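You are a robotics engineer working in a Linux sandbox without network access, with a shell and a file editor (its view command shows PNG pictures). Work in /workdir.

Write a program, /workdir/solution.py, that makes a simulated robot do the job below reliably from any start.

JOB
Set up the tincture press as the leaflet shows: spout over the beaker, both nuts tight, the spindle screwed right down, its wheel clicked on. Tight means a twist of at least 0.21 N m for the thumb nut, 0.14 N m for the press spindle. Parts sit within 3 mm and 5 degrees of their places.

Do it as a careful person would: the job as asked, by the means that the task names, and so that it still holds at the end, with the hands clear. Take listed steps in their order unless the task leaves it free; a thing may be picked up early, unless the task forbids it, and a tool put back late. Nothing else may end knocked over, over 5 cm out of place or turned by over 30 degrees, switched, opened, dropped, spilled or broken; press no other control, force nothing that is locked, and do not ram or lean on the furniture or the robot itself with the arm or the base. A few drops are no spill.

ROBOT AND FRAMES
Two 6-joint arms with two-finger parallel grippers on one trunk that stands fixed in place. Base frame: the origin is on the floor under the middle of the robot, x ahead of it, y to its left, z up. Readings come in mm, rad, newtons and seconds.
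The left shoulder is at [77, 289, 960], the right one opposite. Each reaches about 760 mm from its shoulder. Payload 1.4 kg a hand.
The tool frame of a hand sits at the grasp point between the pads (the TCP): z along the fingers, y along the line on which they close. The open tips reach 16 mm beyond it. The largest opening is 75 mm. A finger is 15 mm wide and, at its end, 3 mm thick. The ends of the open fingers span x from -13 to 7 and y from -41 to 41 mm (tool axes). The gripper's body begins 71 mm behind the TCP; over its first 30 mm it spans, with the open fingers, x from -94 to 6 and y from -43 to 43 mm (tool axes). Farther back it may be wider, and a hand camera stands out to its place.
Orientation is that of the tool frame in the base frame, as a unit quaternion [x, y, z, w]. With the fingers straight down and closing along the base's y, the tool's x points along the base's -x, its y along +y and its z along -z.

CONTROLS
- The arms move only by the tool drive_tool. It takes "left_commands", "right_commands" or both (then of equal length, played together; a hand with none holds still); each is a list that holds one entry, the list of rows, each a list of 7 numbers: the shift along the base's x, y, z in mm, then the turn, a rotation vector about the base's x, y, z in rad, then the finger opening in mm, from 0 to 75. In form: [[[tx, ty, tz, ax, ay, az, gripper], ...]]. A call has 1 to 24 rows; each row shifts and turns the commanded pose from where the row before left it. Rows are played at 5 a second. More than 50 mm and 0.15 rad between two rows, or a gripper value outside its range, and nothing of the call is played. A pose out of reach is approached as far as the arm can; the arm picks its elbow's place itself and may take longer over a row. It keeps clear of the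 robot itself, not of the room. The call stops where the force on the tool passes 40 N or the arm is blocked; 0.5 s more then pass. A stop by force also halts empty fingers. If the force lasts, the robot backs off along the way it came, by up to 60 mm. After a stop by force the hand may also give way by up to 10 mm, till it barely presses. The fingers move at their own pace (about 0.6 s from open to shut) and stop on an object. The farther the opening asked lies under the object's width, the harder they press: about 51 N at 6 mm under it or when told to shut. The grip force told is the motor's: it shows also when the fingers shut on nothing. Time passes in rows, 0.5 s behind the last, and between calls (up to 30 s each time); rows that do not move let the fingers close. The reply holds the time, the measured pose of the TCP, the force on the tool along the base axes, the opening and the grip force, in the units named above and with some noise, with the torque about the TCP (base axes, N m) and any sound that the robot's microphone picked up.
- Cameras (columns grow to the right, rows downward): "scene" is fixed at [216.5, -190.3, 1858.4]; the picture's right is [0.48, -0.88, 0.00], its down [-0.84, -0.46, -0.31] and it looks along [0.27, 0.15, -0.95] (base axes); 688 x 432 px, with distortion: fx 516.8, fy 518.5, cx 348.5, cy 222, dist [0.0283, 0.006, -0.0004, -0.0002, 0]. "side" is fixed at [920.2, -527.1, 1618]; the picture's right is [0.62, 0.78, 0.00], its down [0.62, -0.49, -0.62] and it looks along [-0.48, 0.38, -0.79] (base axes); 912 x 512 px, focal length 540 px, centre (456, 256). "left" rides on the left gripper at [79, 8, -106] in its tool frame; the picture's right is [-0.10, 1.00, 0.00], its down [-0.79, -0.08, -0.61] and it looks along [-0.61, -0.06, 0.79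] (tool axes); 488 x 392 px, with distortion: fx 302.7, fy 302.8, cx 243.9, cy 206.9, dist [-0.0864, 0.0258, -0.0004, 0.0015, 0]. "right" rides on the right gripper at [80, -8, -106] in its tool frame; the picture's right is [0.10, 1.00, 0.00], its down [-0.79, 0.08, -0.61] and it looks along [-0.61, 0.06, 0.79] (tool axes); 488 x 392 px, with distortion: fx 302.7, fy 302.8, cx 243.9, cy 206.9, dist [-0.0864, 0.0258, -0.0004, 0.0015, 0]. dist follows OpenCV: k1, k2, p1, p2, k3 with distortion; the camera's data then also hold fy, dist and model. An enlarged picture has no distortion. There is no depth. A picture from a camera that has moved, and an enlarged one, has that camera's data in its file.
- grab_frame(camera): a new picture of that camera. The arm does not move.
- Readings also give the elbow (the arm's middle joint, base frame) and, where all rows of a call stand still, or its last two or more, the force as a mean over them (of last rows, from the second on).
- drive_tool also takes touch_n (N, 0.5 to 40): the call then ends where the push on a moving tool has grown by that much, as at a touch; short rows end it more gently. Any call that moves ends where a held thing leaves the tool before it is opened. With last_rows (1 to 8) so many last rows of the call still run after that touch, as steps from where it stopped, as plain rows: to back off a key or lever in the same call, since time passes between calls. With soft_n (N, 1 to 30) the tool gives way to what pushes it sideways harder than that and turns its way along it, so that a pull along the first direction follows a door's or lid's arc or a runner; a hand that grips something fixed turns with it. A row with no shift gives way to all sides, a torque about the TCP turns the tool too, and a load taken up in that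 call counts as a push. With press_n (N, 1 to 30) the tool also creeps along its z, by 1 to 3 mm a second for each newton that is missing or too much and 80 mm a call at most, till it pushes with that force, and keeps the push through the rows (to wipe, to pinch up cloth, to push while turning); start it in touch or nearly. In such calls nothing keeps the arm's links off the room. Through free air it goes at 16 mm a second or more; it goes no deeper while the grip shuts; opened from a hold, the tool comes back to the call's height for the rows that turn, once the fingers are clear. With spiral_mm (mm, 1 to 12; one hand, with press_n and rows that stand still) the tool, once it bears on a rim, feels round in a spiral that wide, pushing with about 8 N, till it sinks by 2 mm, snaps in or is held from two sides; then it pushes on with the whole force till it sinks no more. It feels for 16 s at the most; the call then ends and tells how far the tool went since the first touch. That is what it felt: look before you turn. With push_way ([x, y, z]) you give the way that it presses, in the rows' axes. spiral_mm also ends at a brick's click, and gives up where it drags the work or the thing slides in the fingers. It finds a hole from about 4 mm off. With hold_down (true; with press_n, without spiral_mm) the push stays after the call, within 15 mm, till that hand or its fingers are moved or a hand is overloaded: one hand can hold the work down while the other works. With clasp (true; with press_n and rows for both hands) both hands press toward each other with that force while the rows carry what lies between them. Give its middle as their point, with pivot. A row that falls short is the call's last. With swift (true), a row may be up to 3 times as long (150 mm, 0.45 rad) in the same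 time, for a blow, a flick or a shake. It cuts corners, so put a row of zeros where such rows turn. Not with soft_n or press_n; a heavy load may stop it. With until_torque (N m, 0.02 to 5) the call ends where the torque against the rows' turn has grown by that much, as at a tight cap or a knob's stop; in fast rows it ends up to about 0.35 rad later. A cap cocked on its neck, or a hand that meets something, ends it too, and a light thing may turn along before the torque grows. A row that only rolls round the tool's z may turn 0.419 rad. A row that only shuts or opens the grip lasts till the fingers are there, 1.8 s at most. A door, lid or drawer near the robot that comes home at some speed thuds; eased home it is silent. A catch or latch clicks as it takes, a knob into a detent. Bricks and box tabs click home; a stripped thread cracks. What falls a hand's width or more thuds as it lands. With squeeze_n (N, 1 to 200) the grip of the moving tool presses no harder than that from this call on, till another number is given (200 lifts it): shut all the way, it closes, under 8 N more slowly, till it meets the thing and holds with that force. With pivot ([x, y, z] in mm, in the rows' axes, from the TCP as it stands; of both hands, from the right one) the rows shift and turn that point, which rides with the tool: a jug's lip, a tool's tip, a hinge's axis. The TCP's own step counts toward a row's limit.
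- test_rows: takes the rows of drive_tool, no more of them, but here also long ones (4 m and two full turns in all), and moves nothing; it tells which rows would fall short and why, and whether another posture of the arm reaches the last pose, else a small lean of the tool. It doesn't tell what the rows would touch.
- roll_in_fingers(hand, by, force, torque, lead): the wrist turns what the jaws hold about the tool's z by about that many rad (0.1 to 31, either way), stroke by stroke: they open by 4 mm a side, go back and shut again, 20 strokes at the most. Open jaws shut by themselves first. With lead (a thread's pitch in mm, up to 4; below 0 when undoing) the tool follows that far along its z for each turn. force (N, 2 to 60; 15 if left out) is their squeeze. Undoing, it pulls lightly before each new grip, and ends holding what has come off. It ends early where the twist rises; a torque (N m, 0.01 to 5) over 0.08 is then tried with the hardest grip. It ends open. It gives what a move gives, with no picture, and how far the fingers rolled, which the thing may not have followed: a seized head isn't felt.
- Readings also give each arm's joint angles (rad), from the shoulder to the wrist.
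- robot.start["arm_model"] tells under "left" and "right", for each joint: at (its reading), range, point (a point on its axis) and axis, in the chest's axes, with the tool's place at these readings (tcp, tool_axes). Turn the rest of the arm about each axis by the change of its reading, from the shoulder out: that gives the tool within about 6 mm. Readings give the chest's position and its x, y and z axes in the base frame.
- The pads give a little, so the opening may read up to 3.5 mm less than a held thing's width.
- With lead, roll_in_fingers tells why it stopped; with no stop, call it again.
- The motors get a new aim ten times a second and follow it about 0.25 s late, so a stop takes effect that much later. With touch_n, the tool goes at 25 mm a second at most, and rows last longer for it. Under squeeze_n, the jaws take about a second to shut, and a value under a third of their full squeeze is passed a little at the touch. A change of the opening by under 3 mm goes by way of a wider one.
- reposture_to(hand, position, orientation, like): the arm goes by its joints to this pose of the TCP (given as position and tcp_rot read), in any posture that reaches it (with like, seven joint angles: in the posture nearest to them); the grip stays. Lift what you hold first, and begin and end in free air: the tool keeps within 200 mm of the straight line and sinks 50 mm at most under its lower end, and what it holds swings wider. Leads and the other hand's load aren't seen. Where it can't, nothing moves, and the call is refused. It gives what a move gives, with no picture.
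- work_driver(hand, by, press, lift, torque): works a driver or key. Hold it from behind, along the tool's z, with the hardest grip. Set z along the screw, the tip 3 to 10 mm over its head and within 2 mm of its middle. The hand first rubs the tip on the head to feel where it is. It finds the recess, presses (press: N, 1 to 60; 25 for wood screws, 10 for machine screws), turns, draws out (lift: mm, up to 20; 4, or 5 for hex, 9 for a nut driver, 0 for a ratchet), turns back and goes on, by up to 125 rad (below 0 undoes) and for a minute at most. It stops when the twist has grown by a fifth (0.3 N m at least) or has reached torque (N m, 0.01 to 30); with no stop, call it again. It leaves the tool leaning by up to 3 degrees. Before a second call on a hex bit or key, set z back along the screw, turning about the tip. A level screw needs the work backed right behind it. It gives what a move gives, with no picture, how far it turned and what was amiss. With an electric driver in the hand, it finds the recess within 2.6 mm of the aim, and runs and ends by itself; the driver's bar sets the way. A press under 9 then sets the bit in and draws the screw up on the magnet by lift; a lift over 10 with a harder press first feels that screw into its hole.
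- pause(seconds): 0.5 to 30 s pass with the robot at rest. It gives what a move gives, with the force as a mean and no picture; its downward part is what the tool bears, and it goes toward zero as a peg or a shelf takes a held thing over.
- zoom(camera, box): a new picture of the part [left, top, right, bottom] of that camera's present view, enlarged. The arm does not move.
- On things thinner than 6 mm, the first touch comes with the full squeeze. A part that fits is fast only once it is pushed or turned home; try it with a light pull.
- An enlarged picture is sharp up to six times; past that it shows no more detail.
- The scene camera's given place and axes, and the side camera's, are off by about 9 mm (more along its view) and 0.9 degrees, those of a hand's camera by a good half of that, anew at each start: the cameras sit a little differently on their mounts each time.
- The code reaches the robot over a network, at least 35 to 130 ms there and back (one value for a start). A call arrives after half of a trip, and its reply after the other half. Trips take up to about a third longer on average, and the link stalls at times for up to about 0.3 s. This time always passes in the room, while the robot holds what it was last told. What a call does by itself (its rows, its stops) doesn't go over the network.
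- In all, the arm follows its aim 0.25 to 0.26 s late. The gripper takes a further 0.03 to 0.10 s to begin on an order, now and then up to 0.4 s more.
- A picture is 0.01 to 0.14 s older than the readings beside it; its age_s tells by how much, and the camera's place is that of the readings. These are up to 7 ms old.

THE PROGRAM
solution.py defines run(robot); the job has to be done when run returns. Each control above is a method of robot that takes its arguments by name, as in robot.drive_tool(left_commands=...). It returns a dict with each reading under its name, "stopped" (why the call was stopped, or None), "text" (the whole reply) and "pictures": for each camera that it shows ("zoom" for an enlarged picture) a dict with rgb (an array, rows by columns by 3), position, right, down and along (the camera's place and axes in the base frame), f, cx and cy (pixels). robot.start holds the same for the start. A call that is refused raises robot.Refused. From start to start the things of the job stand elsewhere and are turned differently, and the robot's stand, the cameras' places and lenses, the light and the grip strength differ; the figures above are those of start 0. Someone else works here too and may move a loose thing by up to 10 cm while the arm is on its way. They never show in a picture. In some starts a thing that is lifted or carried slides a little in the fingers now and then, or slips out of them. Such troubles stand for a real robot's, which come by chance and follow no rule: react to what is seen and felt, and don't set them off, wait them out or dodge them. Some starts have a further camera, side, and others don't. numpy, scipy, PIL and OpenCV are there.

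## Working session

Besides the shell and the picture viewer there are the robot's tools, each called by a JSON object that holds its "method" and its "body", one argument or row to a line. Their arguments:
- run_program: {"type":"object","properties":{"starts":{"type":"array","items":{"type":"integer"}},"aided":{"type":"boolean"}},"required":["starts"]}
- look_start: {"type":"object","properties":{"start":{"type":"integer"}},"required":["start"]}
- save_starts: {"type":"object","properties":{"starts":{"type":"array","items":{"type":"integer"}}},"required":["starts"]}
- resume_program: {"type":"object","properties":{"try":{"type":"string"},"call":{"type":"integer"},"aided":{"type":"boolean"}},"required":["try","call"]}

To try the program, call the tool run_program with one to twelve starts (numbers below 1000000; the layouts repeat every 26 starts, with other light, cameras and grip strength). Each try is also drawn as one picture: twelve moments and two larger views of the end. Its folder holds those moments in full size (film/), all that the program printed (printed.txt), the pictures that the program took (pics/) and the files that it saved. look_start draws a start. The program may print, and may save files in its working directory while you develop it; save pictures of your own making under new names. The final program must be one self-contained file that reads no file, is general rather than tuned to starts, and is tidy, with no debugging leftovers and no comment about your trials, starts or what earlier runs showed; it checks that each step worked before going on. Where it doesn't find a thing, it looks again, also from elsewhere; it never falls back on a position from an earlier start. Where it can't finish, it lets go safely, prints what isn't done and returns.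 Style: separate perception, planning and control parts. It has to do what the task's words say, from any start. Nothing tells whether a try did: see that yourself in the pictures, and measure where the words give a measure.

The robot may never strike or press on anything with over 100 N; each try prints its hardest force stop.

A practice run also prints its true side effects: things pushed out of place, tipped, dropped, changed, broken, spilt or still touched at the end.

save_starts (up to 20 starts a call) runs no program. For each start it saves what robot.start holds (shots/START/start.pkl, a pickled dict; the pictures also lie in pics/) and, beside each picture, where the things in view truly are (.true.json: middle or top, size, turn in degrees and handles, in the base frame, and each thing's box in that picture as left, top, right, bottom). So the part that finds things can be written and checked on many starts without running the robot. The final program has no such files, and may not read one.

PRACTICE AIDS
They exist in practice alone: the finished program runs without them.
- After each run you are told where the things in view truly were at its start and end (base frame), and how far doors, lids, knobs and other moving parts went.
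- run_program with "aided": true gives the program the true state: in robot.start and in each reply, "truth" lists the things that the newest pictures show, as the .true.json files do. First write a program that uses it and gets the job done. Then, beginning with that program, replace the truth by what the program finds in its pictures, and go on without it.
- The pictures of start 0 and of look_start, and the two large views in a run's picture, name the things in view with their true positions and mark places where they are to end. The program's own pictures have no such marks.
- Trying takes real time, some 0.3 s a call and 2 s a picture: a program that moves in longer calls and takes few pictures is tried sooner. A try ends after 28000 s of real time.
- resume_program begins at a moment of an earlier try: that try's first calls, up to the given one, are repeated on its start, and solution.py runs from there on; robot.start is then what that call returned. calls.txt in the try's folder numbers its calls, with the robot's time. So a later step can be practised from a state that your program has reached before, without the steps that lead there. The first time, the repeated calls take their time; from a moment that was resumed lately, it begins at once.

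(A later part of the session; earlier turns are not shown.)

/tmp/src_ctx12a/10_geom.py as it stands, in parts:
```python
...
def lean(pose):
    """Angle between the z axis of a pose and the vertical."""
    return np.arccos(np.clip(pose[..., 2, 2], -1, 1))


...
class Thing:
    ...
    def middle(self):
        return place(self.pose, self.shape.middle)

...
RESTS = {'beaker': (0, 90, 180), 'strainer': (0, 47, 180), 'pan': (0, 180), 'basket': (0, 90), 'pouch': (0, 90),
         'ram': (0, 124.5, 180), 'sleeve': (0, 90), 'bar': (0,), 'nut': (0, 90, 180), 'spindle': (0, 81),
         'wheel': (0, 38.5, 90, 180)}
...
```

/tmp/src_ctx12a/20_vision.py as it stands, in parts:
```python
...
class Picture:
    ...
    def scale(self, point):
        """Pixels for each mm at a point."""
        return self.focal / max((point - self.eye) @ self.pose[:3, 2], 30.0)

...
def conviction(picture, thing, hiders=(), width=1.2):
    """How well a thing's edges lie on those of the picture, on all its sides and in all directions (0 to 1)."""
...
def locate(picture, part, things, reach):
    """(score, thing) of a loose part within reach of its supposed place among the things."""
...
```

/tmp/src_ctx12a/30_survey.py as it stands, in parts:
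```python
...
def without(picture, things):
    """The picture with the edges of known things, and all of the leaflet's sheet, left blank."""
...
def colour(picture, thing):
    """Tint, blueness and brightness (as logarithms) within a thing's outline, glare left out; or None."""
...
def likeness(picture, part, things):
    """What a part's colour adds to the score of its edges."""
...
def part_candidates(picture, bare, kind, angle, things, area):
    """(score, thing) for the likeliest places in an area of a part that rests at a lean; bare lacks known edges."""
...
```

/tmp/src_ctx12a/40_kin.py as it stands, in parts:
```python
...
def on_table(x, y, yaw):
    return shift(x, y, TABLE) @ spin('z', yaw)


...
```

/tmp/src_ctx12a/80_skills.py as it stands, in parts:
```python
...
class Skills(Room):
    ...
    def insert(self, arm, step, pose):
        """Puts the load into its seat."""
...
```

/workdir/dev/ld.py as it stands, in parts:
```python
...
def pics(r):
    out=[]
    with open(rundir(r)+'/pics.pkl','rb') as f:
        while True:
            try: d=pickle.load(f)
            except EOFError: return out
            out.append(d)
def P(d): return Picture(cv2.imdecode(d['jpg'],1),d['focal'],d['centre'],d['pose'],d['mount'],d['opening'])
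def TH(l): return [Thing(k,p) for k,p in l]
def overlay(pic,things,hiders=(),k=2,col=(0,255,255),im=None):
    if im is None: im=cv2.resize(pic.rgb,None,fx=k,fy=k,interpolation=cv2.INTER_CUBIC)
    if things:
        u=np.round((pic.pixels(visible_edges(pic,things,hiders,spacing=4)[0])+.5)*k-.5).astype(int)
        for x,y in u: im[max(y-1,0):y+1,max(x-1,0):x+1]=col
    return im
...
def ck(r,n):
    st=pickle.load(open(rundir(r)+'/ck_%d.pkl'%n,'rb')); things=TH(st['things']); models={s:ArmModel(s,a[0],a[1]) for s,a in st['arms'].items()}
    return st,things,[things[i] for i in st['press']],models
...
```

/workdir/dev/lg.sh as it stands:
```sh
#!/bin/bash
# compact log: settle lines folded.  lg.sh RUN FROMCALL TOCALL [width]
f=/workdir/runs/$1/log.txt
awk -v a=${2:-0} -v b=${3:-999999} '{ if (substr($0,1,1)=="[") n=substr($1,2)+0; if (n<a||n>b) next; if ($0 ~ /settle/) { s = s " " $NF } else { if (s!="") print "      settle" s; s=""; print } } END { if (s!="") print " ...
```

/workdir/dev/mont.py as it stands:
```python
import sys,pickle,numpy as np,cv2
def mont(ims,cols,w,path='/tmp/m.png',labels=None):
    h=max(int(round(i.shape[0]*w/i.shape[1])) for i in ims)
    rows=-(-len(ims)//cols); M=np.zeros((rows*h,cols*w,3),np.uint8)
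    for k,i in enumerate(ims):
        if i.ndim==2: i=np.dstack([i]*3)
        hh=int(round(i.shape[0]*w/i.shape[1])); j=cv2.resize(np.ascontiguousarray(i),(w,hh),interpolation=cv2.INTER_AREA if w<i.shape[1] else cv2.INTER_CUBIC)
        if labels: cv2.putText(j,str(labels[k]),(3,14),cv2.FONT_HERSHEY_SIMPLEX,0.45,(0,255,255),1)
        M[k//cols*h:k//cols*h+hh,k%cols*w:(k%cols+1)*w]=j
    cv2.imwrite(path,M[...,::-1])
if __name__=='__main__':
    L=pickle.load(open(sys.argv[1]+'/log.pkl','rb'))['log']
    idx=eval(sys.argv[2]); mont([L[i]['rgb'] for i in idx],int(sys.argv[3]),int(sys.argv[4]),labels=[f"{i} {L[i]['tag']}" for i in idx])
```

```bash
cd /workdir; sed -n 330,600p src/50_plan.py; sed -n 120,200p src/40_kin.py
```

```text
        if cost < np.inf:
            found.append((cost + grip_cost(model, grip) + tilt_cost(grip.tools[0]), side, grip))
    return cheapest_first(found)


def cheapest_first(entries):
    return sorted(entries, key=lambda entry: entry[0])


def cheapest_pick(models, part, choices, things):
    """Of the choices (cost, side, grip), the one that is cheapest with its pick: (cost, side, pick) or None."""
    best = None
    for cost, side, grip in choices:
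        if best and cost + 0.6 >= best[0]:
            break
        pick = best_pick(models[side], part, grip, things)
        if pick and (best is None or cost + pick.cost < best[0]):
            best = cost + pick.cost, side, pick
    return best


FOOTPRINTS = {'bar': [(x, 0, 21) for x in range(-66, 67, 22)], 'pan': [(0, 0, 42), (0, -54, 16)]}


def free_places(part, things):
    """Level places on and between the boards with room for the part, as poses, and the gap round each."""
    usual = part.shape.spread if upright(part) else part.shape.radius
    circles = np.array(FOOTPRINTS.get(part.kind, [(0, 0, usual)]), float)
    turns = yaws(1 if part.shape.symmetric else 12, 2 * np.pi / len(symmetries(part.kind)))
    frame = workplace(things)
    poses = (shift(*grid(frame, (-420, -150), (420, 250), 15).T)[:, None] @ turns).reshape(-1, 4, 4)
    centres, radii = apply(poses, circles * [1, 1, 0]), circles[:, 2]
    level = (abs(apply(inverse(frame), centres)[..., :2] - [0, 50]) + radii[:, None] < [440, 210]).all((1, 2))
    for board in (thing for thing in things if thing.kind == 'board'):
        inside = ([125, 160] - abs(apply(inverse(board.pose), centres)[..., :2])).min(-1)
        poses[inside[:, 0] > 0, 2, 3] = BOARD_TOP
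        level &= (inside > 0.7 * radii + 6).all(1) | (inside < -radii - 12).all(1)
    poses, centres = poses[level], centres[level]
    others = [thing for thing in things if thing.kind != 'board']
    gaps = np.min([clearance(others, centres + height * UP, radii, 1e3) for height in (12, 40)], 0)
    return poses[gaps > 14], gaps[gaps > 14]


def possible_picks(models, part, tilts, things):
    """(cost, side, pick) for each way in which an arm can take the part where it is."""
    picks = [(side, best_pick(model, part, grip, things))
             for side, model in models.items() for grip in grips(part.kind, tilts)]
    return cheapest_first((pick.cost + grip_cost(models[side], pick.grip) + tilt_cost(part.pose @ pick.tool), side, pick)
                          for side, pick in picks if pick)


def tilt_cost(tool):
    return 3 * (np.pi - lean(tool)) ** 2 + (tool[..., 2, 0] < -0.01)


def handy_places(models, sides, part, things, allowed=None):
    """(cost, pose) for places to set a part down within easy reach of these arms: the best first, each unlike."""
    poses, gaps = free_places(part, things)
    spots = place(poses)
    costs = 100 / gaps + norm(spots - part.middle, axis=1) / 400
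    for side in sides:
        costs += (np.maximum(abs(norm((spots - place(models[side].root))[:, :2], axis=1) - 380) - 60, 0) / 60) ** 2
    if allowed and len(spots):
        costs[~allowed(spots)] = np.inf
    while costs.min(initial=np.inf) < np.inf:
        k = costs.argmin()
        yield costs[k], poses[k]
        costs[(norm(spots - spots[k], axis=1) < 50) & (abs(wrap(heading(poses) - heading(poses[k]))) < 0.1)] = np.inf


class Transfer:
    """Taking a part that has the pose start with a pick, and setting it down in the pose end."""

    def __init__(self, cost, side, pick, start, end):
        self.cost, self.side, self.pick, self.start, self.end = cost, side, pick, start, end


def transfers(models, part, picks, sides, things, allowed=None):
    """Ways to set the part down upright where it is handy for these arms, the likeliest first."""
    tries = 20 if part.shape.symmetric else 120
    for _, (price, pose) in zip(range(tries), handy_places(models, sides, part, things, allowed)):
        cost, side, pick = cheapest_first(
            (cost + best_put(models[side], part.kind, pick.tool, pick.grip.width, pose, 20, things)[0], side, pick)
            for cost, side, pick in picks)[0]
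        if cost < np.inf:
            yield Transfer(cost + price, side, pick, part.pose, pose)


def plan_regrasp(models, part, finishers, things, allowed=None, hops=2):
    """The first of up to so many transfers after which a finishing grip can take the part; or None."""
    picks, ways, stages = possible_picks(models, part, FAR_TILTS, things), [], []
    for picker, finisher in itertools.product(models, models):
        own = [entry for entry in picks if entry[1] == picker]
        if own and any(entry[1] == finisher for entry in finishers):
            enough = len(ways) + (2 if part.shape.symmetric else 6)
            for way in transfers(models, part, own, (picker, finisher), things, allowed):
                second = cheapest_pick(models, Thing(part.kind, way.end), finishers, things)
                (ways if second else stages).append(way)
                way.cost += second[0] if second else 0
                if len(ways) == enough:
                    break
    if not ways and hops > 1:
        stages = sorted(stages, key=lambda way: way.cost)[:12]
        return next((way for way in stages if plan_regrasp(models, Thing(part.kind, way.end), finishers, things,
                                                           allowed, hops - 1)), None)
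    return min(ways, key=lambda way: way.cost, default=None)


def turning_transfers(models, part, picks, angle, things):
    """Ways to set a part down so that it leans by angle, the cheapest first."""
    ways = []
    poses = resting_poses(part.kind, angle, yaws(24))
    poses = np.concatenate([poses, poses @ spin('z', np.pi)])
    for side, model in models.items():
        for _, (price, spot) in zip(range(3), handy_places(models, [side], part, things)):
            for cost, _, pick in (entry for entry in picks if entry[1] == side):
                tools = spot @ poses @ pick.grip.tools[0]
                costs = stance_costs(model, tools, things, min(pick.grip.width + RELEASE_SPARE, 75), 20 * UP)
                costs += cost + price + tilt_cost(tools)
                ways += [Transfer(costs[k], side, pick, part.pose, spot @ poses[k])
                         for k in np.flatnonzero(costs < np.inf)]
    return sorted(ways, key=lambda way: way.cost)


def plan_righting(models, part, things, hops=2):
    """A transfer after which a fallen or leaning part is more upright, or lies so that it can be made so; or None.

    A squat part may be let go still leaning a little: it falls flat by itself.
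    """
    if lean(part.pose) < 0.15:
        return None
    variants = [part, reversed_part(part)] if part.kind in REVERSIBLE else [part]
    picks = [possible_picks(models, variant, ALL_TILTS, things) for variant in variants]
    present = lean(levelled(part))
    leeways = range(0, 31 if part.kind == 'nut' else 21 if part.shape.height < 1.5 * part.shape.spread else 1, 10)

    def ways_to(angle):
        return sorted((way for variant, own in zip(variants, picks)
                       for way in turning_transfers(models, variant, own, angle, things)), key=lambda way: way.cost)

    for target in (angle for angle in np.radians(RESTS[part.kind]) if angle < present - 0.1 or not angle):
        choices = [(way.cost + 20 * leeway, way) for leeway in np.radians(leeways) for way in ways_to(target + leeway)]
        if choices:
            return cheapest_first(choices)[0][1]
    tried = []
    for way in ways_to(present) if hops > 1 else ():
        if len(tried) < 14 and all(norm(as_vector(inverse(pose) @ way.end) / ([0.6] * 3 + [90] * 3)) > 1
                                   for pose in tried):
            tried.append(way.end)
            if plan_righting(models, Thing(part.kind, way.end), things, hops - 1):
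                return way
    return None


# ======================================================================================
# Planning: a better place for the base
# ======================================================================================

# Points of the base, and how far from a shoulder they may be for the hand to work there at ease.
WORK_POINTS = np.array([(POST_X, POST_Y, 0), (-POST_X, POST_Y, 0), (0, POST_Y, 0), (0, RING_Y, 0)])
EASY_REACH = np.array([435, 435, 405, 480])
PLATE_OUTLINE = np.array([(x, y, 6) for x in np.linspace(-88, 88, 9) for y in np.linspace(-69, 69, 7)
                          if abs(x) == 88 or abs(y) == 69])
TRAILING_LENGTH, NEAREST_TO_EDGE = 190.0, -200.0
POST_GRIP_HEIGHT, POST_OPENING = 82.0, 45.0


def awkwardness(models, base):
    """How far outside easy reach the work on a base with this pose lies."""
    points = apply(base, WORK_POINTS)
    radii = np.array([norm((points - place(model.root))[..., :2], axis=-1) for model in models.values()])
    return (((np.maximum(radii - EASY_REACH, 0) + np.maximum(270 - radii, 0)) / 30) ** 2).min(0).sum(-1)


def trail(base, post, way, length=TRAILING_LENGTH, count=8):
    """The base's poses while one of its posts is pulled along a straight way: it swings in behind that post."""
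    poses = [base]
    for _ in range(count):
        point = place(poses[-1], post)
        lead = (point - place(poses[-1])) * [1, 1, 0]
        turn = np.cross(lead / norm(lead), way / count) / length
        poses.append(shift(*way / count) @ turned_about(point, turn) @ poses[-1])
    return np.array(poses)


def plate_gaps(poses, thing):
    """The gap between a thing and the base's plate in each of the poses."""
    if thing.shape.radius > 150:
        points = apply(inverse(thing.pose) @ poses, PLATE_OUTLINE).reshape(-1, 3)
        return thing.shape.distance(points).reshape(len(poses), -1).min(1)
    beyond = abs(apply(inverse(poses) @ thing.pose, thing.shape.skin[::4])[..., :2]) - [88, 69]
    return norm(np.maximum(beyond, 0), axis=-1).min(1)


def clear_of_plate(poses, margin, spots):
    beyond = abs(apply(inverse(poses), spots)[..., :2]) - [88, 69]
    return norm(np.maximum(beyond, 0), axis=-1).min(0) > margin


class Pull:
    """A way to drag the base: the tool's pose at a post, its shift, poses that the base may take, parts in its way."""

    def __init__(self, side, tool, post, way, poses, blockers):
        self.side, self.tool, self.post, self.way, self.poses, self.blockers = side, tool, post, way, poses, blockers
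        self.back = -55 * tool[:3, 2] + 10 * UP
        self.end = poses[8] #DBG


def post_holds(models, base, post, way, things):
    """(cost, side, tool) of the best hold on a post for a pull, or None."""
    tools = np.concatenate([shift(*place(base.pose, post) + POST_GRIP_HEIGHT * UP) @ yaws(24)
                            @ spin('y', np.pi + tilt) @ shift(2, 0, -6) for tilt in np.radians((50, 62, -50, -62))])
    holds = []
    for side, model in models.items():
        costs = stance_costs(model, tools, things + [base], POST_OPENING, 10 * UP - 55 * tools[:, :3, 2])
        for share, lead in ((0.5, -way / 2), (1.0, 25 * way / norm(way))):
            usable = np.flatnonzero(costs < np.inf)
            dragged = shift(*way * share) @ tools[usable]
            bases = [Thing('base', trail(base.pose, post, way * share, length)[-1]) for length in (120, 400)]
            if len(usable):
                gaps = arm_clearance(model, model.joints(dragged), bases, POST_OPENING + 20, floor_grace=FAR)
                costs[usable] += np.where(gaps > 8, stance_costs(model, dragged, things, POST_OPENING, lead), np.inf)
        outward = (place(base.pose, post) - place(model.root)) * [1, 1, 0]
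        pushing = 8 * (1 + outward @ way / norm(outward) / norm(way))
        holds.append((costs.min() + pushing, side, tools[costs.argmin()]))
    best = cheapest_first(holds)[0]
    return best if best[0] < np.inf else None


def plan_pull(models, base, things, parts, failed, lengths=(135, 1000)):
    """The best pull that makes the base less awkward and is unlike the failed ones, or None; parts may be in its way.

    If possible, there is also room for the base to swing in faster or more slowly, as by these trailing lengths.
    """
    fixed = [thing for thing in things if thing not in parts and thing is not base]
    to_workplace, present, pulls = inverse(workplace(things)), awkwardness(models, base.pose), []
    for post, distance, turn in itertools.product(WORK_POINTS[:2], range(40, 221, 20), yaws(24)):
        way = distance * turn[:3, 0]
        poses = trail(base.pose, post, way)
        cost = awkwardness(models, poses[-1])
        if cost > 0.7 * present or any(post @ pull.post > 0 and turn[:3, 0] @ pull.way > 0.8 * norm(pull.way)
                                       for pull in failed):
            continue
        poses = np.concatenate([poses, *(trail(base.pose, post, way, length, 4)[1:] for length in lengths)])
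        if apply(to_workplace @ poses, PLATE_OUTLINE)[..., 1].min() < NEAREST_TO_EDGE:
            continue
        gaps = np.array([plate_gaps(poses, thing) for thing in fixed if thing.kind in ('board', 'leaflet')])
        if (gaps.min(1) > np.minimum(14, gaps[:, 0] - 2)).all():
            blockers = [part for part in parts if (gap := plate_gaps(poses, part)).min() < min(20, gap[0] - 2)]
            pulls.append((cost + distance / 100 + 1.5 * len(blockers), post, way, poses, blockers))
    best = None
    for attempt, (cost, post, way, poses, blockers) in enumerate(cheapest_first(pulls)):
        if attempt > 60 or (best and cost > best[0] - 1):
            break
        hold = post_holds(models, base, post, way, [thing for thing in things if thing not in (base, *blockers)])
        if hold and (best is None or cost + hold[0] / 4 < best[0]):
            best = cost + hold[0] / 4, Pull(hold[1], hold[2], post, way, poses, blockers)
    if best is None and lengths and present > 2.5:
        return plan_pull(models, base, things, parts, failed, ())


        elbow, pitch, wrist = (place(frame) for frame in frames[1:4])
        centres = [place(frames[3], WRIST_MOTOR), wrist, (wrist + pitch) / 2]
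        centres += [pitch + (elbow - pitch) * share for share in (0, 0.25, 0.5, 0.75, 1)]
        return np.stack(centres, -2), np.full(len(centres), 48.0)

    def body_gap(self, q):
        """How much nearer the hand and the forearm may come to the robot's body before the robot stops them."""
        frames = self.links(q - self.bias(self.load(q), 0))
        shoulder, elbow, pitch, wrist = (place(frame) for frame in frames[:4])
        forearm = np.stack([place(frames[3], WRIST_MOTOR), wrist, pitch, (elbow + pitch) / 2], -2)
        centres = np.concatenate([apply(frames[4], GUARDED[:, :3]), forearm], -2)
        radii, y = np.r_[GUARDED[:, 3], [36] * 4], -300 * self.sign
        gaps = (shelf_distance(apply(frames[4], OPEN_HAND[:, :3])) - 0.8 * OPEN_HAND[:, 3] - 11,
                shelf_distance(forearm) - 56,
                rod_distance(centres, (-60, 0, 860), (-60, 0, 1800)) - radii - 63,
                rod_distance(centres, (60, y, 860), (60, y, 960)) - radii - 75,
                rod_distance(centres, (60, -y, 860), (60, -y, 1220)) - radii - 85,
                (rod_distance(centres, shoulder, elbow) - radii - 65)[..., :-1])
        return np.concatenate(gaps, -1).min(-1)

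    def hulls(self, q, opening):
        """Sets of points whose hulls cover the arm and its hand."""
        shoulder, elbow, pitch, wrist, tool = self.links(q)
        joints = [place(self.root, (0, 0, -100)), *map(place, (shoulder, elbow, pitch, wrist)),
                  place(wrist, WRIST_MOTOR)]
        balls = np.split(hand_balls(opening), [len(FINGER), 2 * len(FINGER)])
        return ([ball_corners(pair, (55, 55)) for pair in zip(joints, joints[1:])]
                + [ball_corners(apply(tool, group[:, :3]), group[:, 3] + 2) for group in balls])


SIGHT_DOUBT = np.array([0.004, 0.004, 0.004, 1.0, 1.0, 1.0])
SIGHT_POINT = shift(0, 0, 70)


def sighting_errors(model, base, read, load, slack, base_in_camera):
    """How far the base, as a camera saw it, lies from its supposed pose, in units of the usual scatter."""
    seen = model.tool(read + model.bias(load, slack)) @ model.mount @ base_in_camera
    return as_vector(inverse(base @ SIGHT_POINT) @ seen @ SIGHT_POINT) / SIGHT_DOUBT


def on_table(x, y, yaw):
    return shift(x, y, TABLE) @ spin('z', yaw)


def calibrate(models, sightings, stands):
    """Fits the arms' errors and the base's stands to all sightings of the base.

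    A sighting is (side, number of the stand, read joints, load, slack, base in camera); stands holds the
    first guess (x, y, yaw) of each place where the base stood. Returns the new models and stands.
    """
    count = len(FITTED)
    guess, stand_doubt = np.array(stands), np.array([25.0, 25.0, 0.1])
    columns = {side: [np.array(column) for column in zip(*[s[1:] for s in sightings if s[0] == side])]
               for side in models}

    def unpack(x):
        errors = USUAL_ERROR + x[:2 * count].reshape(2, count) @ FITTED
        return ({side: models[side].with_error(error) for side, error in zip(models, errors)},
                guess + x[2 * count:].reshape(-1, 3) * stand_doubt)

    def residuals(x):
        trials, places = unpack(x)
        rows = [x]
        for side, model in trials.items():
            if columns[side]:
                stand, *seen = columns[side]
                off = sighting_errors(model, on_table(*places[stand].T), *seen).ravel()
                rows.append(off / (1 + (off / 2) ** 2) ** 0.25)
        return np.concatenate(rows)

    start = [np.linalg.pinv(FITTED.T) @ (model.error - USUAL_ERROR) for model in models.values()]
    return unpack(least_squares(residuals, np.r_[np.ravel(start), np.zeros(guess.size)], method='lm', ftol=1e-3).x)
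```

```bash
cd /workdir; grep -n "SETBACK\|DONE" runs/038_start114/log.txt | cut -c1-140; dev/lg.sh 038_start114 0 20 220 | grep "found\|missing"; N=$(grep "first nut" runs/038_start114/log.txt | sed 's/\[//' | cut -d' ' -f1); dev/lg.sh 038_start114 $N 9999 200 | grep -v "check \(be\|st\|ra\|ba\|sl\|po\|pa\)" | head -90
```

```text
94:[201 t438 r1017] DONE beaker in its ring  want [352.3 442.8 774.8]
120:[226 t465 r1070] DONE strainer on the beaker  want [352.3 442.8 793. ]
148:[253 t495 r1124] DONE pan on the pedestal  want [385.1 394.6 821.5]
156:[257 t501 r1131] SETBACK the left arm was stopped: out of reach
240:[426 t824 r1654] DONE basket in the pan  want [392.  384.4 848.1]
267:[452 t856 r1705] DONE pouch in the basket  want [392.  384.4 842. ]
295:[479 t888 r1759] DONE ram on the pouch  want [392.  384.4 881. ]
326:[516 t931 r1832] DONE first sleeve on its post  want [337.2 347.2 872.8]
362:[557 t986 r1919] DONE second sleeve on its post  want [446.9 421.7 872.8]
392:[588 t1036 r2028] DONE bar on the posts  want [392.  384.4 912.3]
470:[713 t1272 r2475] DONE first nut tight  want [337.2 347.2 925.6]
473:[713 t1272 r2475] SETBACK the nut is not in sight
501:[824 t1504 r2864] SETBACK the nut is not in sight
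[20 t10] found bar 0.81 [570.3 143.5 759.2] 1.35 True
[20 t10] found beaker 0.77 [215.7 487.8 768.6] 0.18 True
[20 t10] found sleeve 0.71 [716.2 239.8 776.9] 0.19 True
[20 t10] found sleeve 0.69 [669.9 258.9 776.9] 0.13 True
[20 t10] found nut 0.69 [413.2 125.5 756.] 0.13 True
[20 t10] found spindle 0.67 [744.2 158.8 773.5] 0.87 True
[20 t10] found strainer 0.59 [290.3 548. 755.2] 23.96 True
[20 t10] found pouch 0.53 [223.8 631.1 770.1] 0.07 True
[20 t10] found pan 0.53 [148.1 737.4 758.9] 1.18 True
[20 t10] found wheel 0.49 [524.7 4.8 760.2] 0.90 True
[20 t10] missing ['basket', 'ram', 'nut'] #0
[713 t1272] press 0.53 1 drift [7.9 -0.6 2.3 -1.2 -0.6 0.8] ['#207', '#208']
[713 t1272] placed 0.68 [-7.9 -14.1 -0.5 -0.1 0.5 0.5] #209
[713 t1272] DONE first nut tight want [337.2 347.2 925.6]
[713 t1272] CHECKPOINT nut 713 cpu 539
[713 t1272] CHECKPOINT setback 713 cpu 539
[713 t1272] SETBACK the nut is not in sight
[726 t1277] check spindle 0.66 [-0.1 0.1 -0.]
[726 t1277] check wheel 0.50 [-0.1 -0.1 0.]
[726 t1277] check press 0.60 [-1.2 -0.9 -0.8 -0.2 0. 0.1] #210
[726 t1277] missing ['nut'] #211
[732 t1277] found nut 0.39 [442.7 55.6 754.7] 89.91 True
[735 t1326] closer 0 [442.7 55.6 754.7] 89.91 #212
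[735 t1326] missing ['nut'] #213
[737 t1336] reset aim True [0. 0. 0. 0. 0. 0.]
[750 t1340] missing ['nut'] #214
[756 t1340] found nut 0.39 [442.7 55.6 754.6] 89.87 True
[758 t1379] reset aim True [1.4 0.1 -0.1 -0.2 1.7 -1.9]
[760 t1384] closer 0 [442.7 55.6 754.6] 89.87 #215
[760 t1384] missing ['nut'] #216
[766 t1394] missing ['nut'] #217
[772 t1406] missing ['nut'] #218
[778 t1418] missing ['nut'] #219
[784 t1429] missing ['nut'] #220
[790 t1444] missing ['nut'] #221
[795 t1452] missing ['nut'] #222
[800 t1457] found nut 0.22 [214.3 64.2 754.8] 89.86 True
[803 t1473] closer 0 [214.3 64.2 754.8] 89.86 #223
[803 t1473] missing ['nut'] #224
[808 t1478] missing ['nut'] #225
[814 t1491] missing ['nut'] #226
[819 t1496] missing ['nut'] #227
[824 t1504] missing ['nut'] #228
[824 t1504] CHECKPOINT setback 824 cpu 676
[824 t1504] SETBACK the nut is not in sight
```

```bash
cd /workdir; python3 - <<'E'
import sys; sys.path.insert(0,'/workdir/dev')
from ld import *
L=pics('038_start114')
ims=[]
for i in (212,215):
    ims.append(overlay(P(L[i]),TH(L[i]['things']))); ims.append(overlay(P(L[i]),[]))
mont(ims,2,700)
E
dev/lg.sh 038_start114 20 201 200 | grep "found\|missing\|closer"
```

```text
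[20 t10] found bar 0.81 [570.3 143.5 759.2] 1.35 True
[20 t10] found beaker 0.77 [215.7 487.8 768.6] 0.18 True
[20 t10] found sleeve 0.71 [716.2 239.8 776.9] 0.19 True
[20 t10] found sleeve 0.69 [669.9 258.9 776.9] 0.13 True
[20 t10] found nut 0.69 [413.2 125.5 756.] 0.13 True
[20 t10] found spindle 0.67 [744.2 158.8 773.5] 0.87 True
[20 t10] found strainer 0.59 [290.3 548. 755.2] 23.96 True
[20 t10] found pouch 0.53 [223.8 631.1 770.1] 0.07 True
[20 t10] found pan 0.53 [148.1 737.4 758.9] 1.18 True
[20 t10] found wheel 0.49 [524.7 4.8 760.2] 0.90 True
[20 t10] missing ['basket', 'ram', 'nut'] #0
[78 t130] found nut 0.22 [438.3 51.2 754.8] 90.13 True
[82 t170] closer 0 [438.3 51.2 754.8] 90.13 #16
[82 t170] missing ['basket', 'ram', 'nut'] #17
[90 t183] found nut 0.24 [440.5 49.9 754.7] 89.54 True
[93 t221] closer 0 [440.5 49.9 754.7] 89.54 #18
[93 t221] missing ['basket', 'ram', 'nut'] #19
[108 t234] found basket 0.60 [2.4 501.1 773.4] 11.67 True
[108 t234] found ram 0.60 [34.6 606.2 764.8] 1.23 True
[108 t234] missing ['nut'] #20
[114 t234] found nut 0.40 [442.6 55.8 754.7] 89.79 False
[114 t234] missing ['nut'] #21
[121 t288] missing ['nut'] #22
[127 t305] missing ['nut'] #23
[133 t319] missing ['nut'] #24
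[139 t330] missing ['nut'] #25
[145 t343] missing ['nut'] #26
[150 t352] missing ['nut'] #27
[155 t358] missing ['nut'] #28
[161 t376] missing ['nut'] #29
[167 t389] missing ['nut'] #30
[172 t395] missing ['nut'] #31
[177 t405] missing ['nut'] #32
```

View /tmp/m.png

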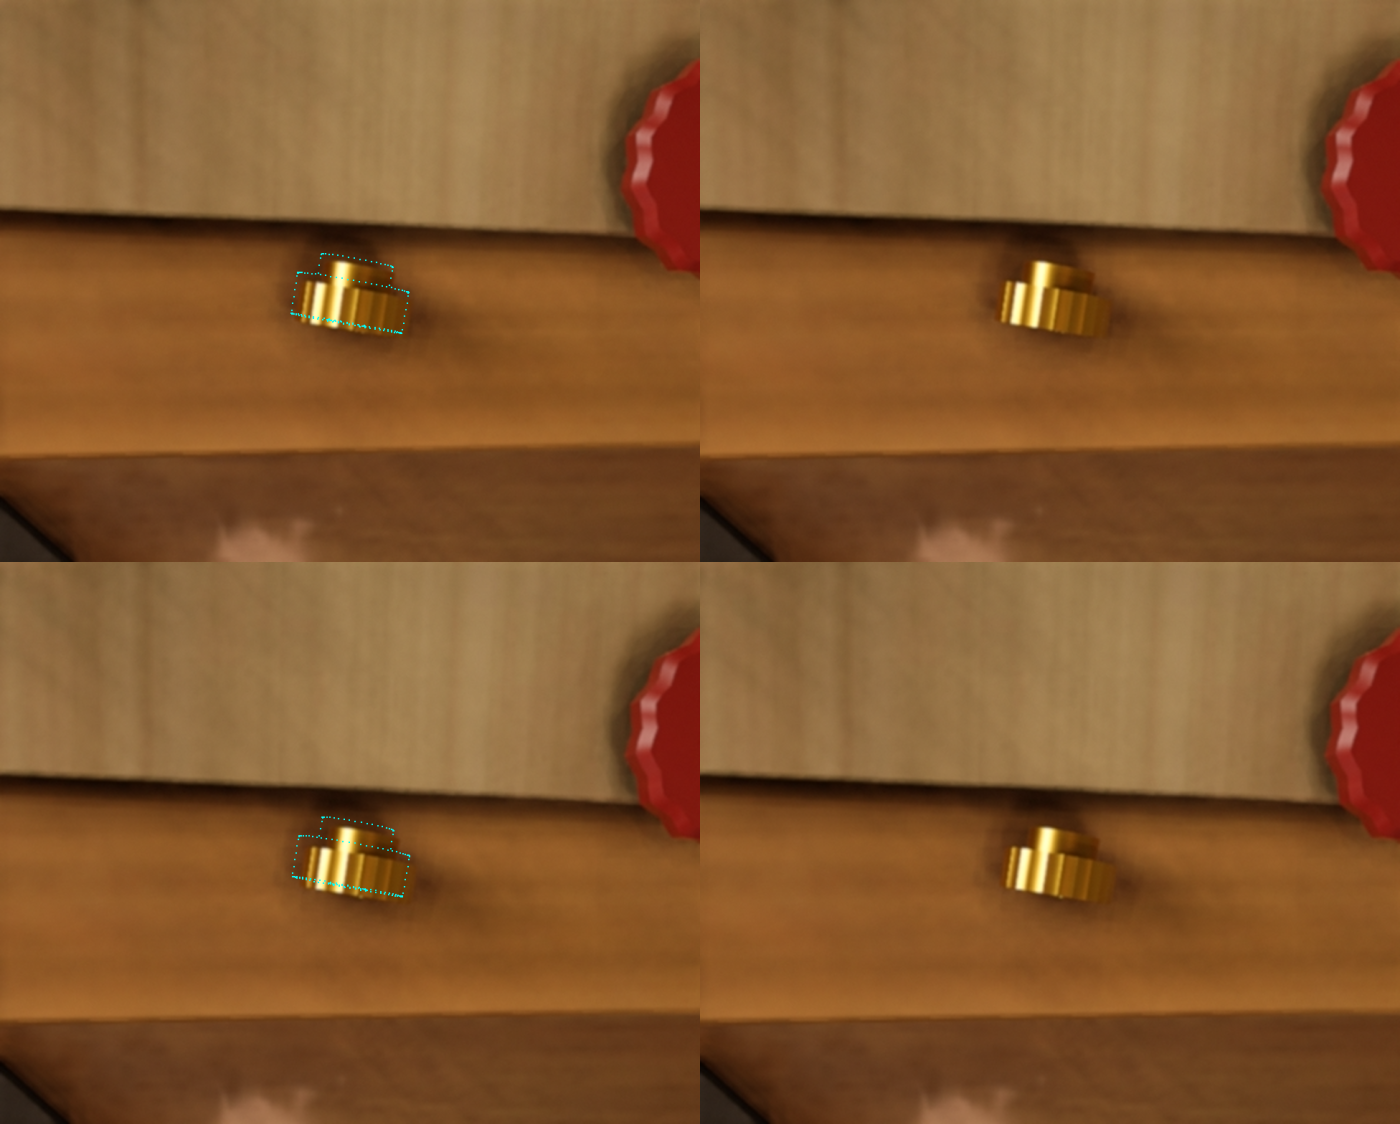

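```bash
cd /workdir; export OMP_NUM_THREADS=1; cat > /tmp/b.py <<'E'
import sys; sys.path.insert(0,'/workdir/dev')
from ld import *
r='038_start114'
L=pics(r); st,things,press,models=ck(r,713)
ims=[]
for i in (16,18,212,215,223):
    pic=P(L[i]); find=TH(L[i]['things'])[0]
    area = on_table(*find.middle[:2], 0), (-25, -25), (25, 25)
    bare=without(pic,things)
    print(i,'scale',pic.scale(find.middle))
    for angle in np.radians(RESTS['nut']):
        c=part_candidates(pic,bare,'nut',angle,things,area)
        print('  ',np.degrees(angle),[(round(s,2),t.middle.round(0).tolist(),round(np.degrees(lean(t.pose))),round(likeness(pic,t,things),2)) for s,t in c])
    s,t=locate(pic,find,things,12)
    print('  direct',s,t.middle,np.degrees(lean(t.pose)),conviction(pic,t),conviction(bare,t),conviction(pic.halved,t),likeness(pic,t,things),colour(pic,t),[colour(pic,b) for b in things if b.kind=='board'])
    ims.append(overlay(pic,[t]))
mont(ims,3,500)
E
python3 /tmp/b.py
```

```text
16 scale 2.643477535203442
   0.0 [(np.float64(0.16), [444.0, 49.0, 748.0], 0, np.float64(-0.0))]
   90.0 [(np.float64(0.18), [442.0, 59.0, 754.0], 56, np.float64(-0.0)), (np.float64(0.03), [454.0, 51.0, 754.0], 56, np.float64(-0.05))]
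   180.0 [(np.float64(0.16), [447.0, 49.0, 748.0], 180, np.float64(-0.0))]
  direct 0.4154779292758738 [443.3   51.8  754.82] 91.40788166276884 0.3269895541307647 0.32784026268531796 0.3366917371818256 -0.0 [-0.23 -1.56  4.52] [array([ 0.04, -0.59,  4.66]), None]
18 scale 2.643677276722085
   0.0 [(np.float64(0.11), [451.0, 51.0, 749.0], 6, np.float64(-0.0))]
   90.0 [(np.float64(0.14), [446.0, 56.0, 755.0], 91, np.float64(-0.0))]
   180.0 [(np.float64(0.11), [446.0, 57.0, 748.0], 0, np.float64(-0.0))]
  direct 0.5584840046876227 [471.88  53.05 754.25] 85.99608081508221 0.0730335722155423 0.04439858344963121 0.07394347547935744 -0.19840764344668302 [ 0.02 -0.52  4.93] [array([ 0.05, -0.61,  4.48]), None]
212 scale 2.6492966245569014
   0.0 [(np.float64(0.17), [444.0, 51.0, 748.0], 179, np.float64(-0.0))]
   90.0 [(np.float64(-0.13), [471.0, 54.0, 754.0], 87, np.float64(-0.17)), (np.float64(0.2), [440.0, 61.0, 754.0], 56, np.float64(-0.0))]
   180.0 [(np.float64(0.02), [452.0, 51.0, 748.0], 0, np.float64(-0.05))]
  direct 0.40782544721192054 [444.44  50.77 754.88] 90.56253449045053 0.32111834672215456 0.3218647073638743 0.40185950910575086 -0.0 [-0.22 -1.58  4.39] [array([ 0.04, -0.58,  4.77]), None]
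215 scale 2.6442090995480725
   0.0 [(np.float64(0.12), [447.0, 55.0, 748.0], 1, np.float64(-0.0))]
   90.0 [(np.float64(0.19), [456.0, 54.0, 756.0], 93, np.float64(-0.08)), (np.float64(0.17), [440.0, 61.0, 753.0], 59, np.float64(-0.0))]
   180.0 [(np.float64(0.13), [446.0, 57.0, 748.0], 0, np.float64(-0.0))]
  direct 0.42238905657548176 [444.1   50.44 754.89] 90.78814618554563 0.28564935185387047 0.286271856118377 0.294926861306486 -0.0 [-0.23 -1.59  4.43] [array([ 0.04, -0.58,  4.78]), None]
223 scale 2.6307777466440685
   0.0 []
   90.0 [(0.08, [195.0, 68.0, 755.0], 93, -0.05)]
   180.0 []
  direct 0.3716317968644748 [195.16  62.68 754.86] 87.68272104821011 0.11478992167423975 0.11478992167423975 0.1300292129941579 -0.05 [ 0.18 -0.77  4.41] [None, None]
```

View /tmp/m.png

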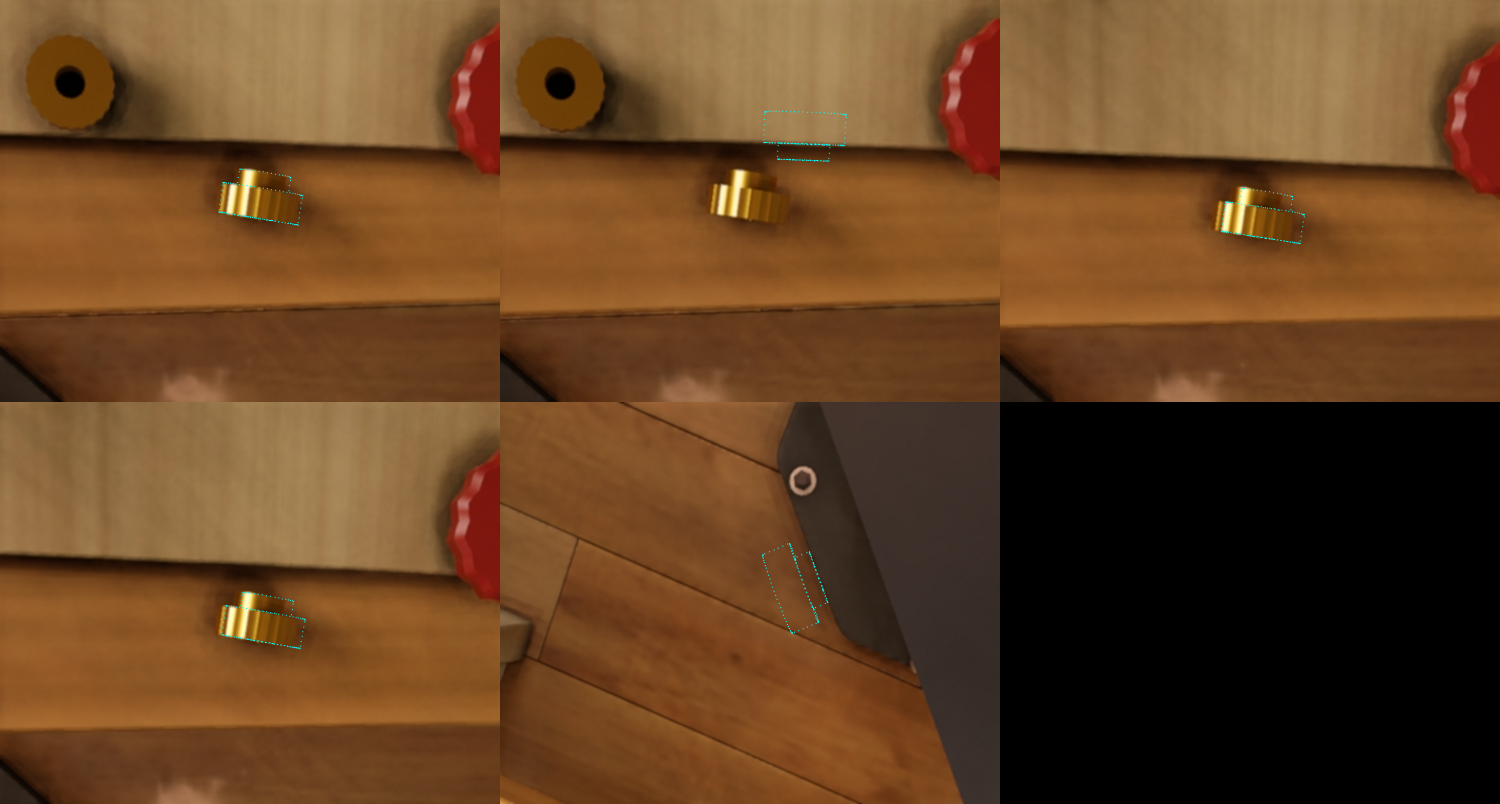

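```bash
cd /workdir; dev/lg.sh 038_start109 236 580 190 | grep -v "check \(be\|st\|ra\|bar\|sl\|po\|pa\|nu\|sp\|wh\|pr\)\|CHECKP\|reset aim\|settle" | awk '!(/missing/ && last ~ /missing/) {print} {last=$0}' | head -90
```

```text
[237 t452] take basket left cost 0.68 tilt -0.00 open 75.00 back [0. 0. 45.]
[240 t457] inspect basket 0.68 shift [0.3 -1.5 1.7] at [433.2 325.4 778.5] lean 0.47 #69
[242 t459] between 0.69 [3. -1.7 -0.2 0.3 -0.2 -0.1]
[244 t462] width 57.20 58
[246 t463] load 0.69 [2.9 7.7 -0. 1.8 0. -0.5] w 57.20 #70
[247 t466] STOP drive_tool stopped in row 12 (left hand): the held thing left the tool; the commanded pose is now the measured one
[248 t467] SETBACK the basket has slipped out of the fingers
[263 t475] found basket 0.42 [461. 205.6 775.9] 3.62 True
[263 t475] missing [] #72
[263 t475] transfer basket to [441.2 24.7 740.] lean 0.00
[263 t475] take basket left cost 1.00 tilt 12.00 open 75.00 back [0. 0. 45.]
[266 t500] inspect basket 0.31 shift [-2.8 -8.3 3.2] at [458.2 197.3 779.1] lean 1.84 #73
[266 t500] SETBACK the basket is not where it was
[280 t508] found basket 0.41 [460.9 205.2 776.] 3.78 True
[280 t508] missing [] #75
[280 t508] transfer basket to [441.2 24.7 740.] lean 0.00
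[280 t508] take basket left cost 1.12 tilt -15.00 open 75.00 back [0. 0. 45.]
[283 t532] inspect basket 0.21 shift [2.9 -16. 1.9] at [463.8 189.2 777.9] lean 1.67 #76
[283 t532] SETBACK the basket is not where it was
[297 t539] found basket 0.42 [460.9 205.5 775.9] 3.65 False
[297 t539] found basket 0.36 [459.8 204.9 776.2] 2.05 False
[297 t539] missing ['basket'] #78
[303 t539] camera side [-8.2 4.9 -8. 6.3 -19.1 -9.4]
[303 t539] found basket 0.40 [458.9 201.8 776.2] 4.60 False
[303 t539] found basket 0.24 [458.3 201.4 777.4] 92.59 False
[303 t539] missing ['basket'] #79
[318 t574] found basket 0.35 [459.7 204.8 776.1] 1.51 False
[318 t574] missing ['basket'] #80
[324 t574] found basket 0.40 [458.9 201.8 776.1] 4.49 False
[324 t574] found basket 0.22 [458.2 201.7 777.3] 92.51 False
[324 t574] missing ['basket'] #81
[332 t609] found basket 0.32 [348.5 378.4 769.4] 97.29 True
[334 t614] closer 0 [348.5 378.4 769.4] 97.29 #82
[334 t614] missing ['basket'] #83
[382 t707] SETBACK the basket is not in sight
[395 t718] found basket 0.43 [461. 205.5 775.9] 3.74 True
[395 t718] missing [] #93
[395 t718] transfer basket to [441.2 24.7 740.] lean 0.00
[395 t718] take basket left cost 1.20 tilt 24.00 open 75.00 back [0. 0. 45.]
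[399 t744] inspect basket 0.32 shift [-5.3 -4.9 3.1] at [455.6 200.6 779.] lean 2.08 #94
[399 t744] SETBACK the basket is not where it was
[413 t752] found basket 0.42 [460.9 205.4 775.9] 3.54 True
[413 t752] missing [] #96
[413 t752] transfer basket to [441.2 24.7 740.] lean 0.00
[413 t752] take basket left cost 1.27 tilt -30.00 open 75.00 back [0. 0. 45.]
[415 t775] inspect basket 0.22 shift [8.9 -23.6 1.] at [469.7 181.8 776.9] lean 1.90 #97
[415 t775] SETBACK the basket is not where it was
[428 t781] found basket 0.43 [460.9 205.3 775.9] 3.67 False
[428 t781] found basket 0.35 [459.9 205.1 776.2] 2.15 False
[428 t781] missing ['basket'] #99
[434 t781] found basket 0.40 [458.9 201.8 776.1] 4.43 False
[434 t781] missing ['basket'] #100
[449 t815] found basket 0.37 [460.1 205. 776.2] 2.50 False
[449 t815] missing ['basket'] #101
[455 t815] found basket 0.40 [458.8 201.8 776.1] 4.34 False
[455 t815] found basket 0.22 [458.2 201.7 777.3] 92.54 False
[455 t815] missing ['basket'] #102
[463 t851] found basket 0.34 [348.5 378.8 769.5] 97.81 True
[465 t858] closer 0 [348.5 378.8 769.5] 97.81 #103
[465 t858] missing ['basket'] #104
[513 t950] SETBACK the basket is not in sight
[526 t960] found basket 0.42 [460.9 205.5 775.9] 3.59 True
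[526 t960] missing [] #114
[526 t960] transfer basket to [441.2 24.7 740.] lean 0.00
[526 t960] take basket left cost 1.31 tilt 34.00 open 75.00 back [0. 0. 45.]
[530 t986] inspect basket 0.38 shift [-5. -4.1 1.9] at [456. 201.4 777.8] lean 0.49 #115
[532 t988] between 0.37 [-34.1 16.3 -0.1 -0.8 -2.5 0.8]
[534 t991] width 56.50 58
[536 t993] load 0.39 [26.4 -240.9 13.3 1.3 1.1 -0.9] w 56.50 #116
[539 t998] load 0.46 [5.1 2.3 -37.6 -0.5 -2.9 -0.2] w 56.50 #117
[540 t1000] down [441.5 24.9 767.8] [8.3 -1.9 4.7 0. 0.7 -0.3]
[545 t1012] take basket right cost 0.71 tilt -15.00 open 75.00 back [0. 0. 45.]
[549 t1021] inspect basket 0.73 shift [-0.7 -0.1 1.9] at [440.8 24.8 770.] lean 0.63 #118
[551 t1023] between 0.74 [0.6 2.8 0.7 -1.3 0.2 -0.4]
[552 t1025] width 57.50 58
[554 t1026] load 0.80 [-1.6 0.4 0.3 -1.4 -0. -2.8] w 57.50 #119
[554 t1026] bring 1.31 0.00
[557 t1031] load 0.64 [-1.3 1.3 0.3 -0.2 0.1 0.2] w 57.50 #120
[558 t1031] press 0.49 4 drift [4.9 4.1 -0. -1.1 -0.9 -0.1] ['#121', '#122']
[560 t1034] hover [-1. 2.5 -16.2 -0.2 -0.1 9.4]
[561 t1036] entered [-6.1 -2.1 -1.8 0.8 -1.5 1.1]
[562 t1036] lowered [-4.4 -1.7 -2.7 0.7 -1.5 1.] [4.8 0.9 5.7]
[563 t1036] load 0.58 [3.5 -8.7 -1. 0.1 0.1 0.] w 57.50 #123
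[564 t1036] press 0.49 4 drift [6. 4.1 -1.4 -0.8 -0.9 0.] ['#124', '#125']
[564 t1036] inserted [3.9 -3. -1.1 0.5 -1.3 0.8]
[567 t1040] load 0.51 [-4.9 8.5 1.2 0.2 0.1 -0.2] w 57.50 #126
[568 t1040] press 0.48 4 drift [1.6 5.1 -1.9 -1.7 -0.1 -1.1] ['#127', '#128']
[568 t1040] centred [3.6 0.1 119.6 0.5 -1.7 2.4]
[572 t1045] load 0.71 [2.5 4.3 -0.6 -0.2 -0.1 0.2] w 57.30 #129
[573 t1045] press 0.50 1 drift [-2.1 -1. -0.8 -1.1 -0.2 -0.5] ['#130', '#131']
```

```bash
cd /workdir; python3 dev/ld.py 038_start109 "73,76,94,97,115,116" 3 520
```

```text
(no output)
```

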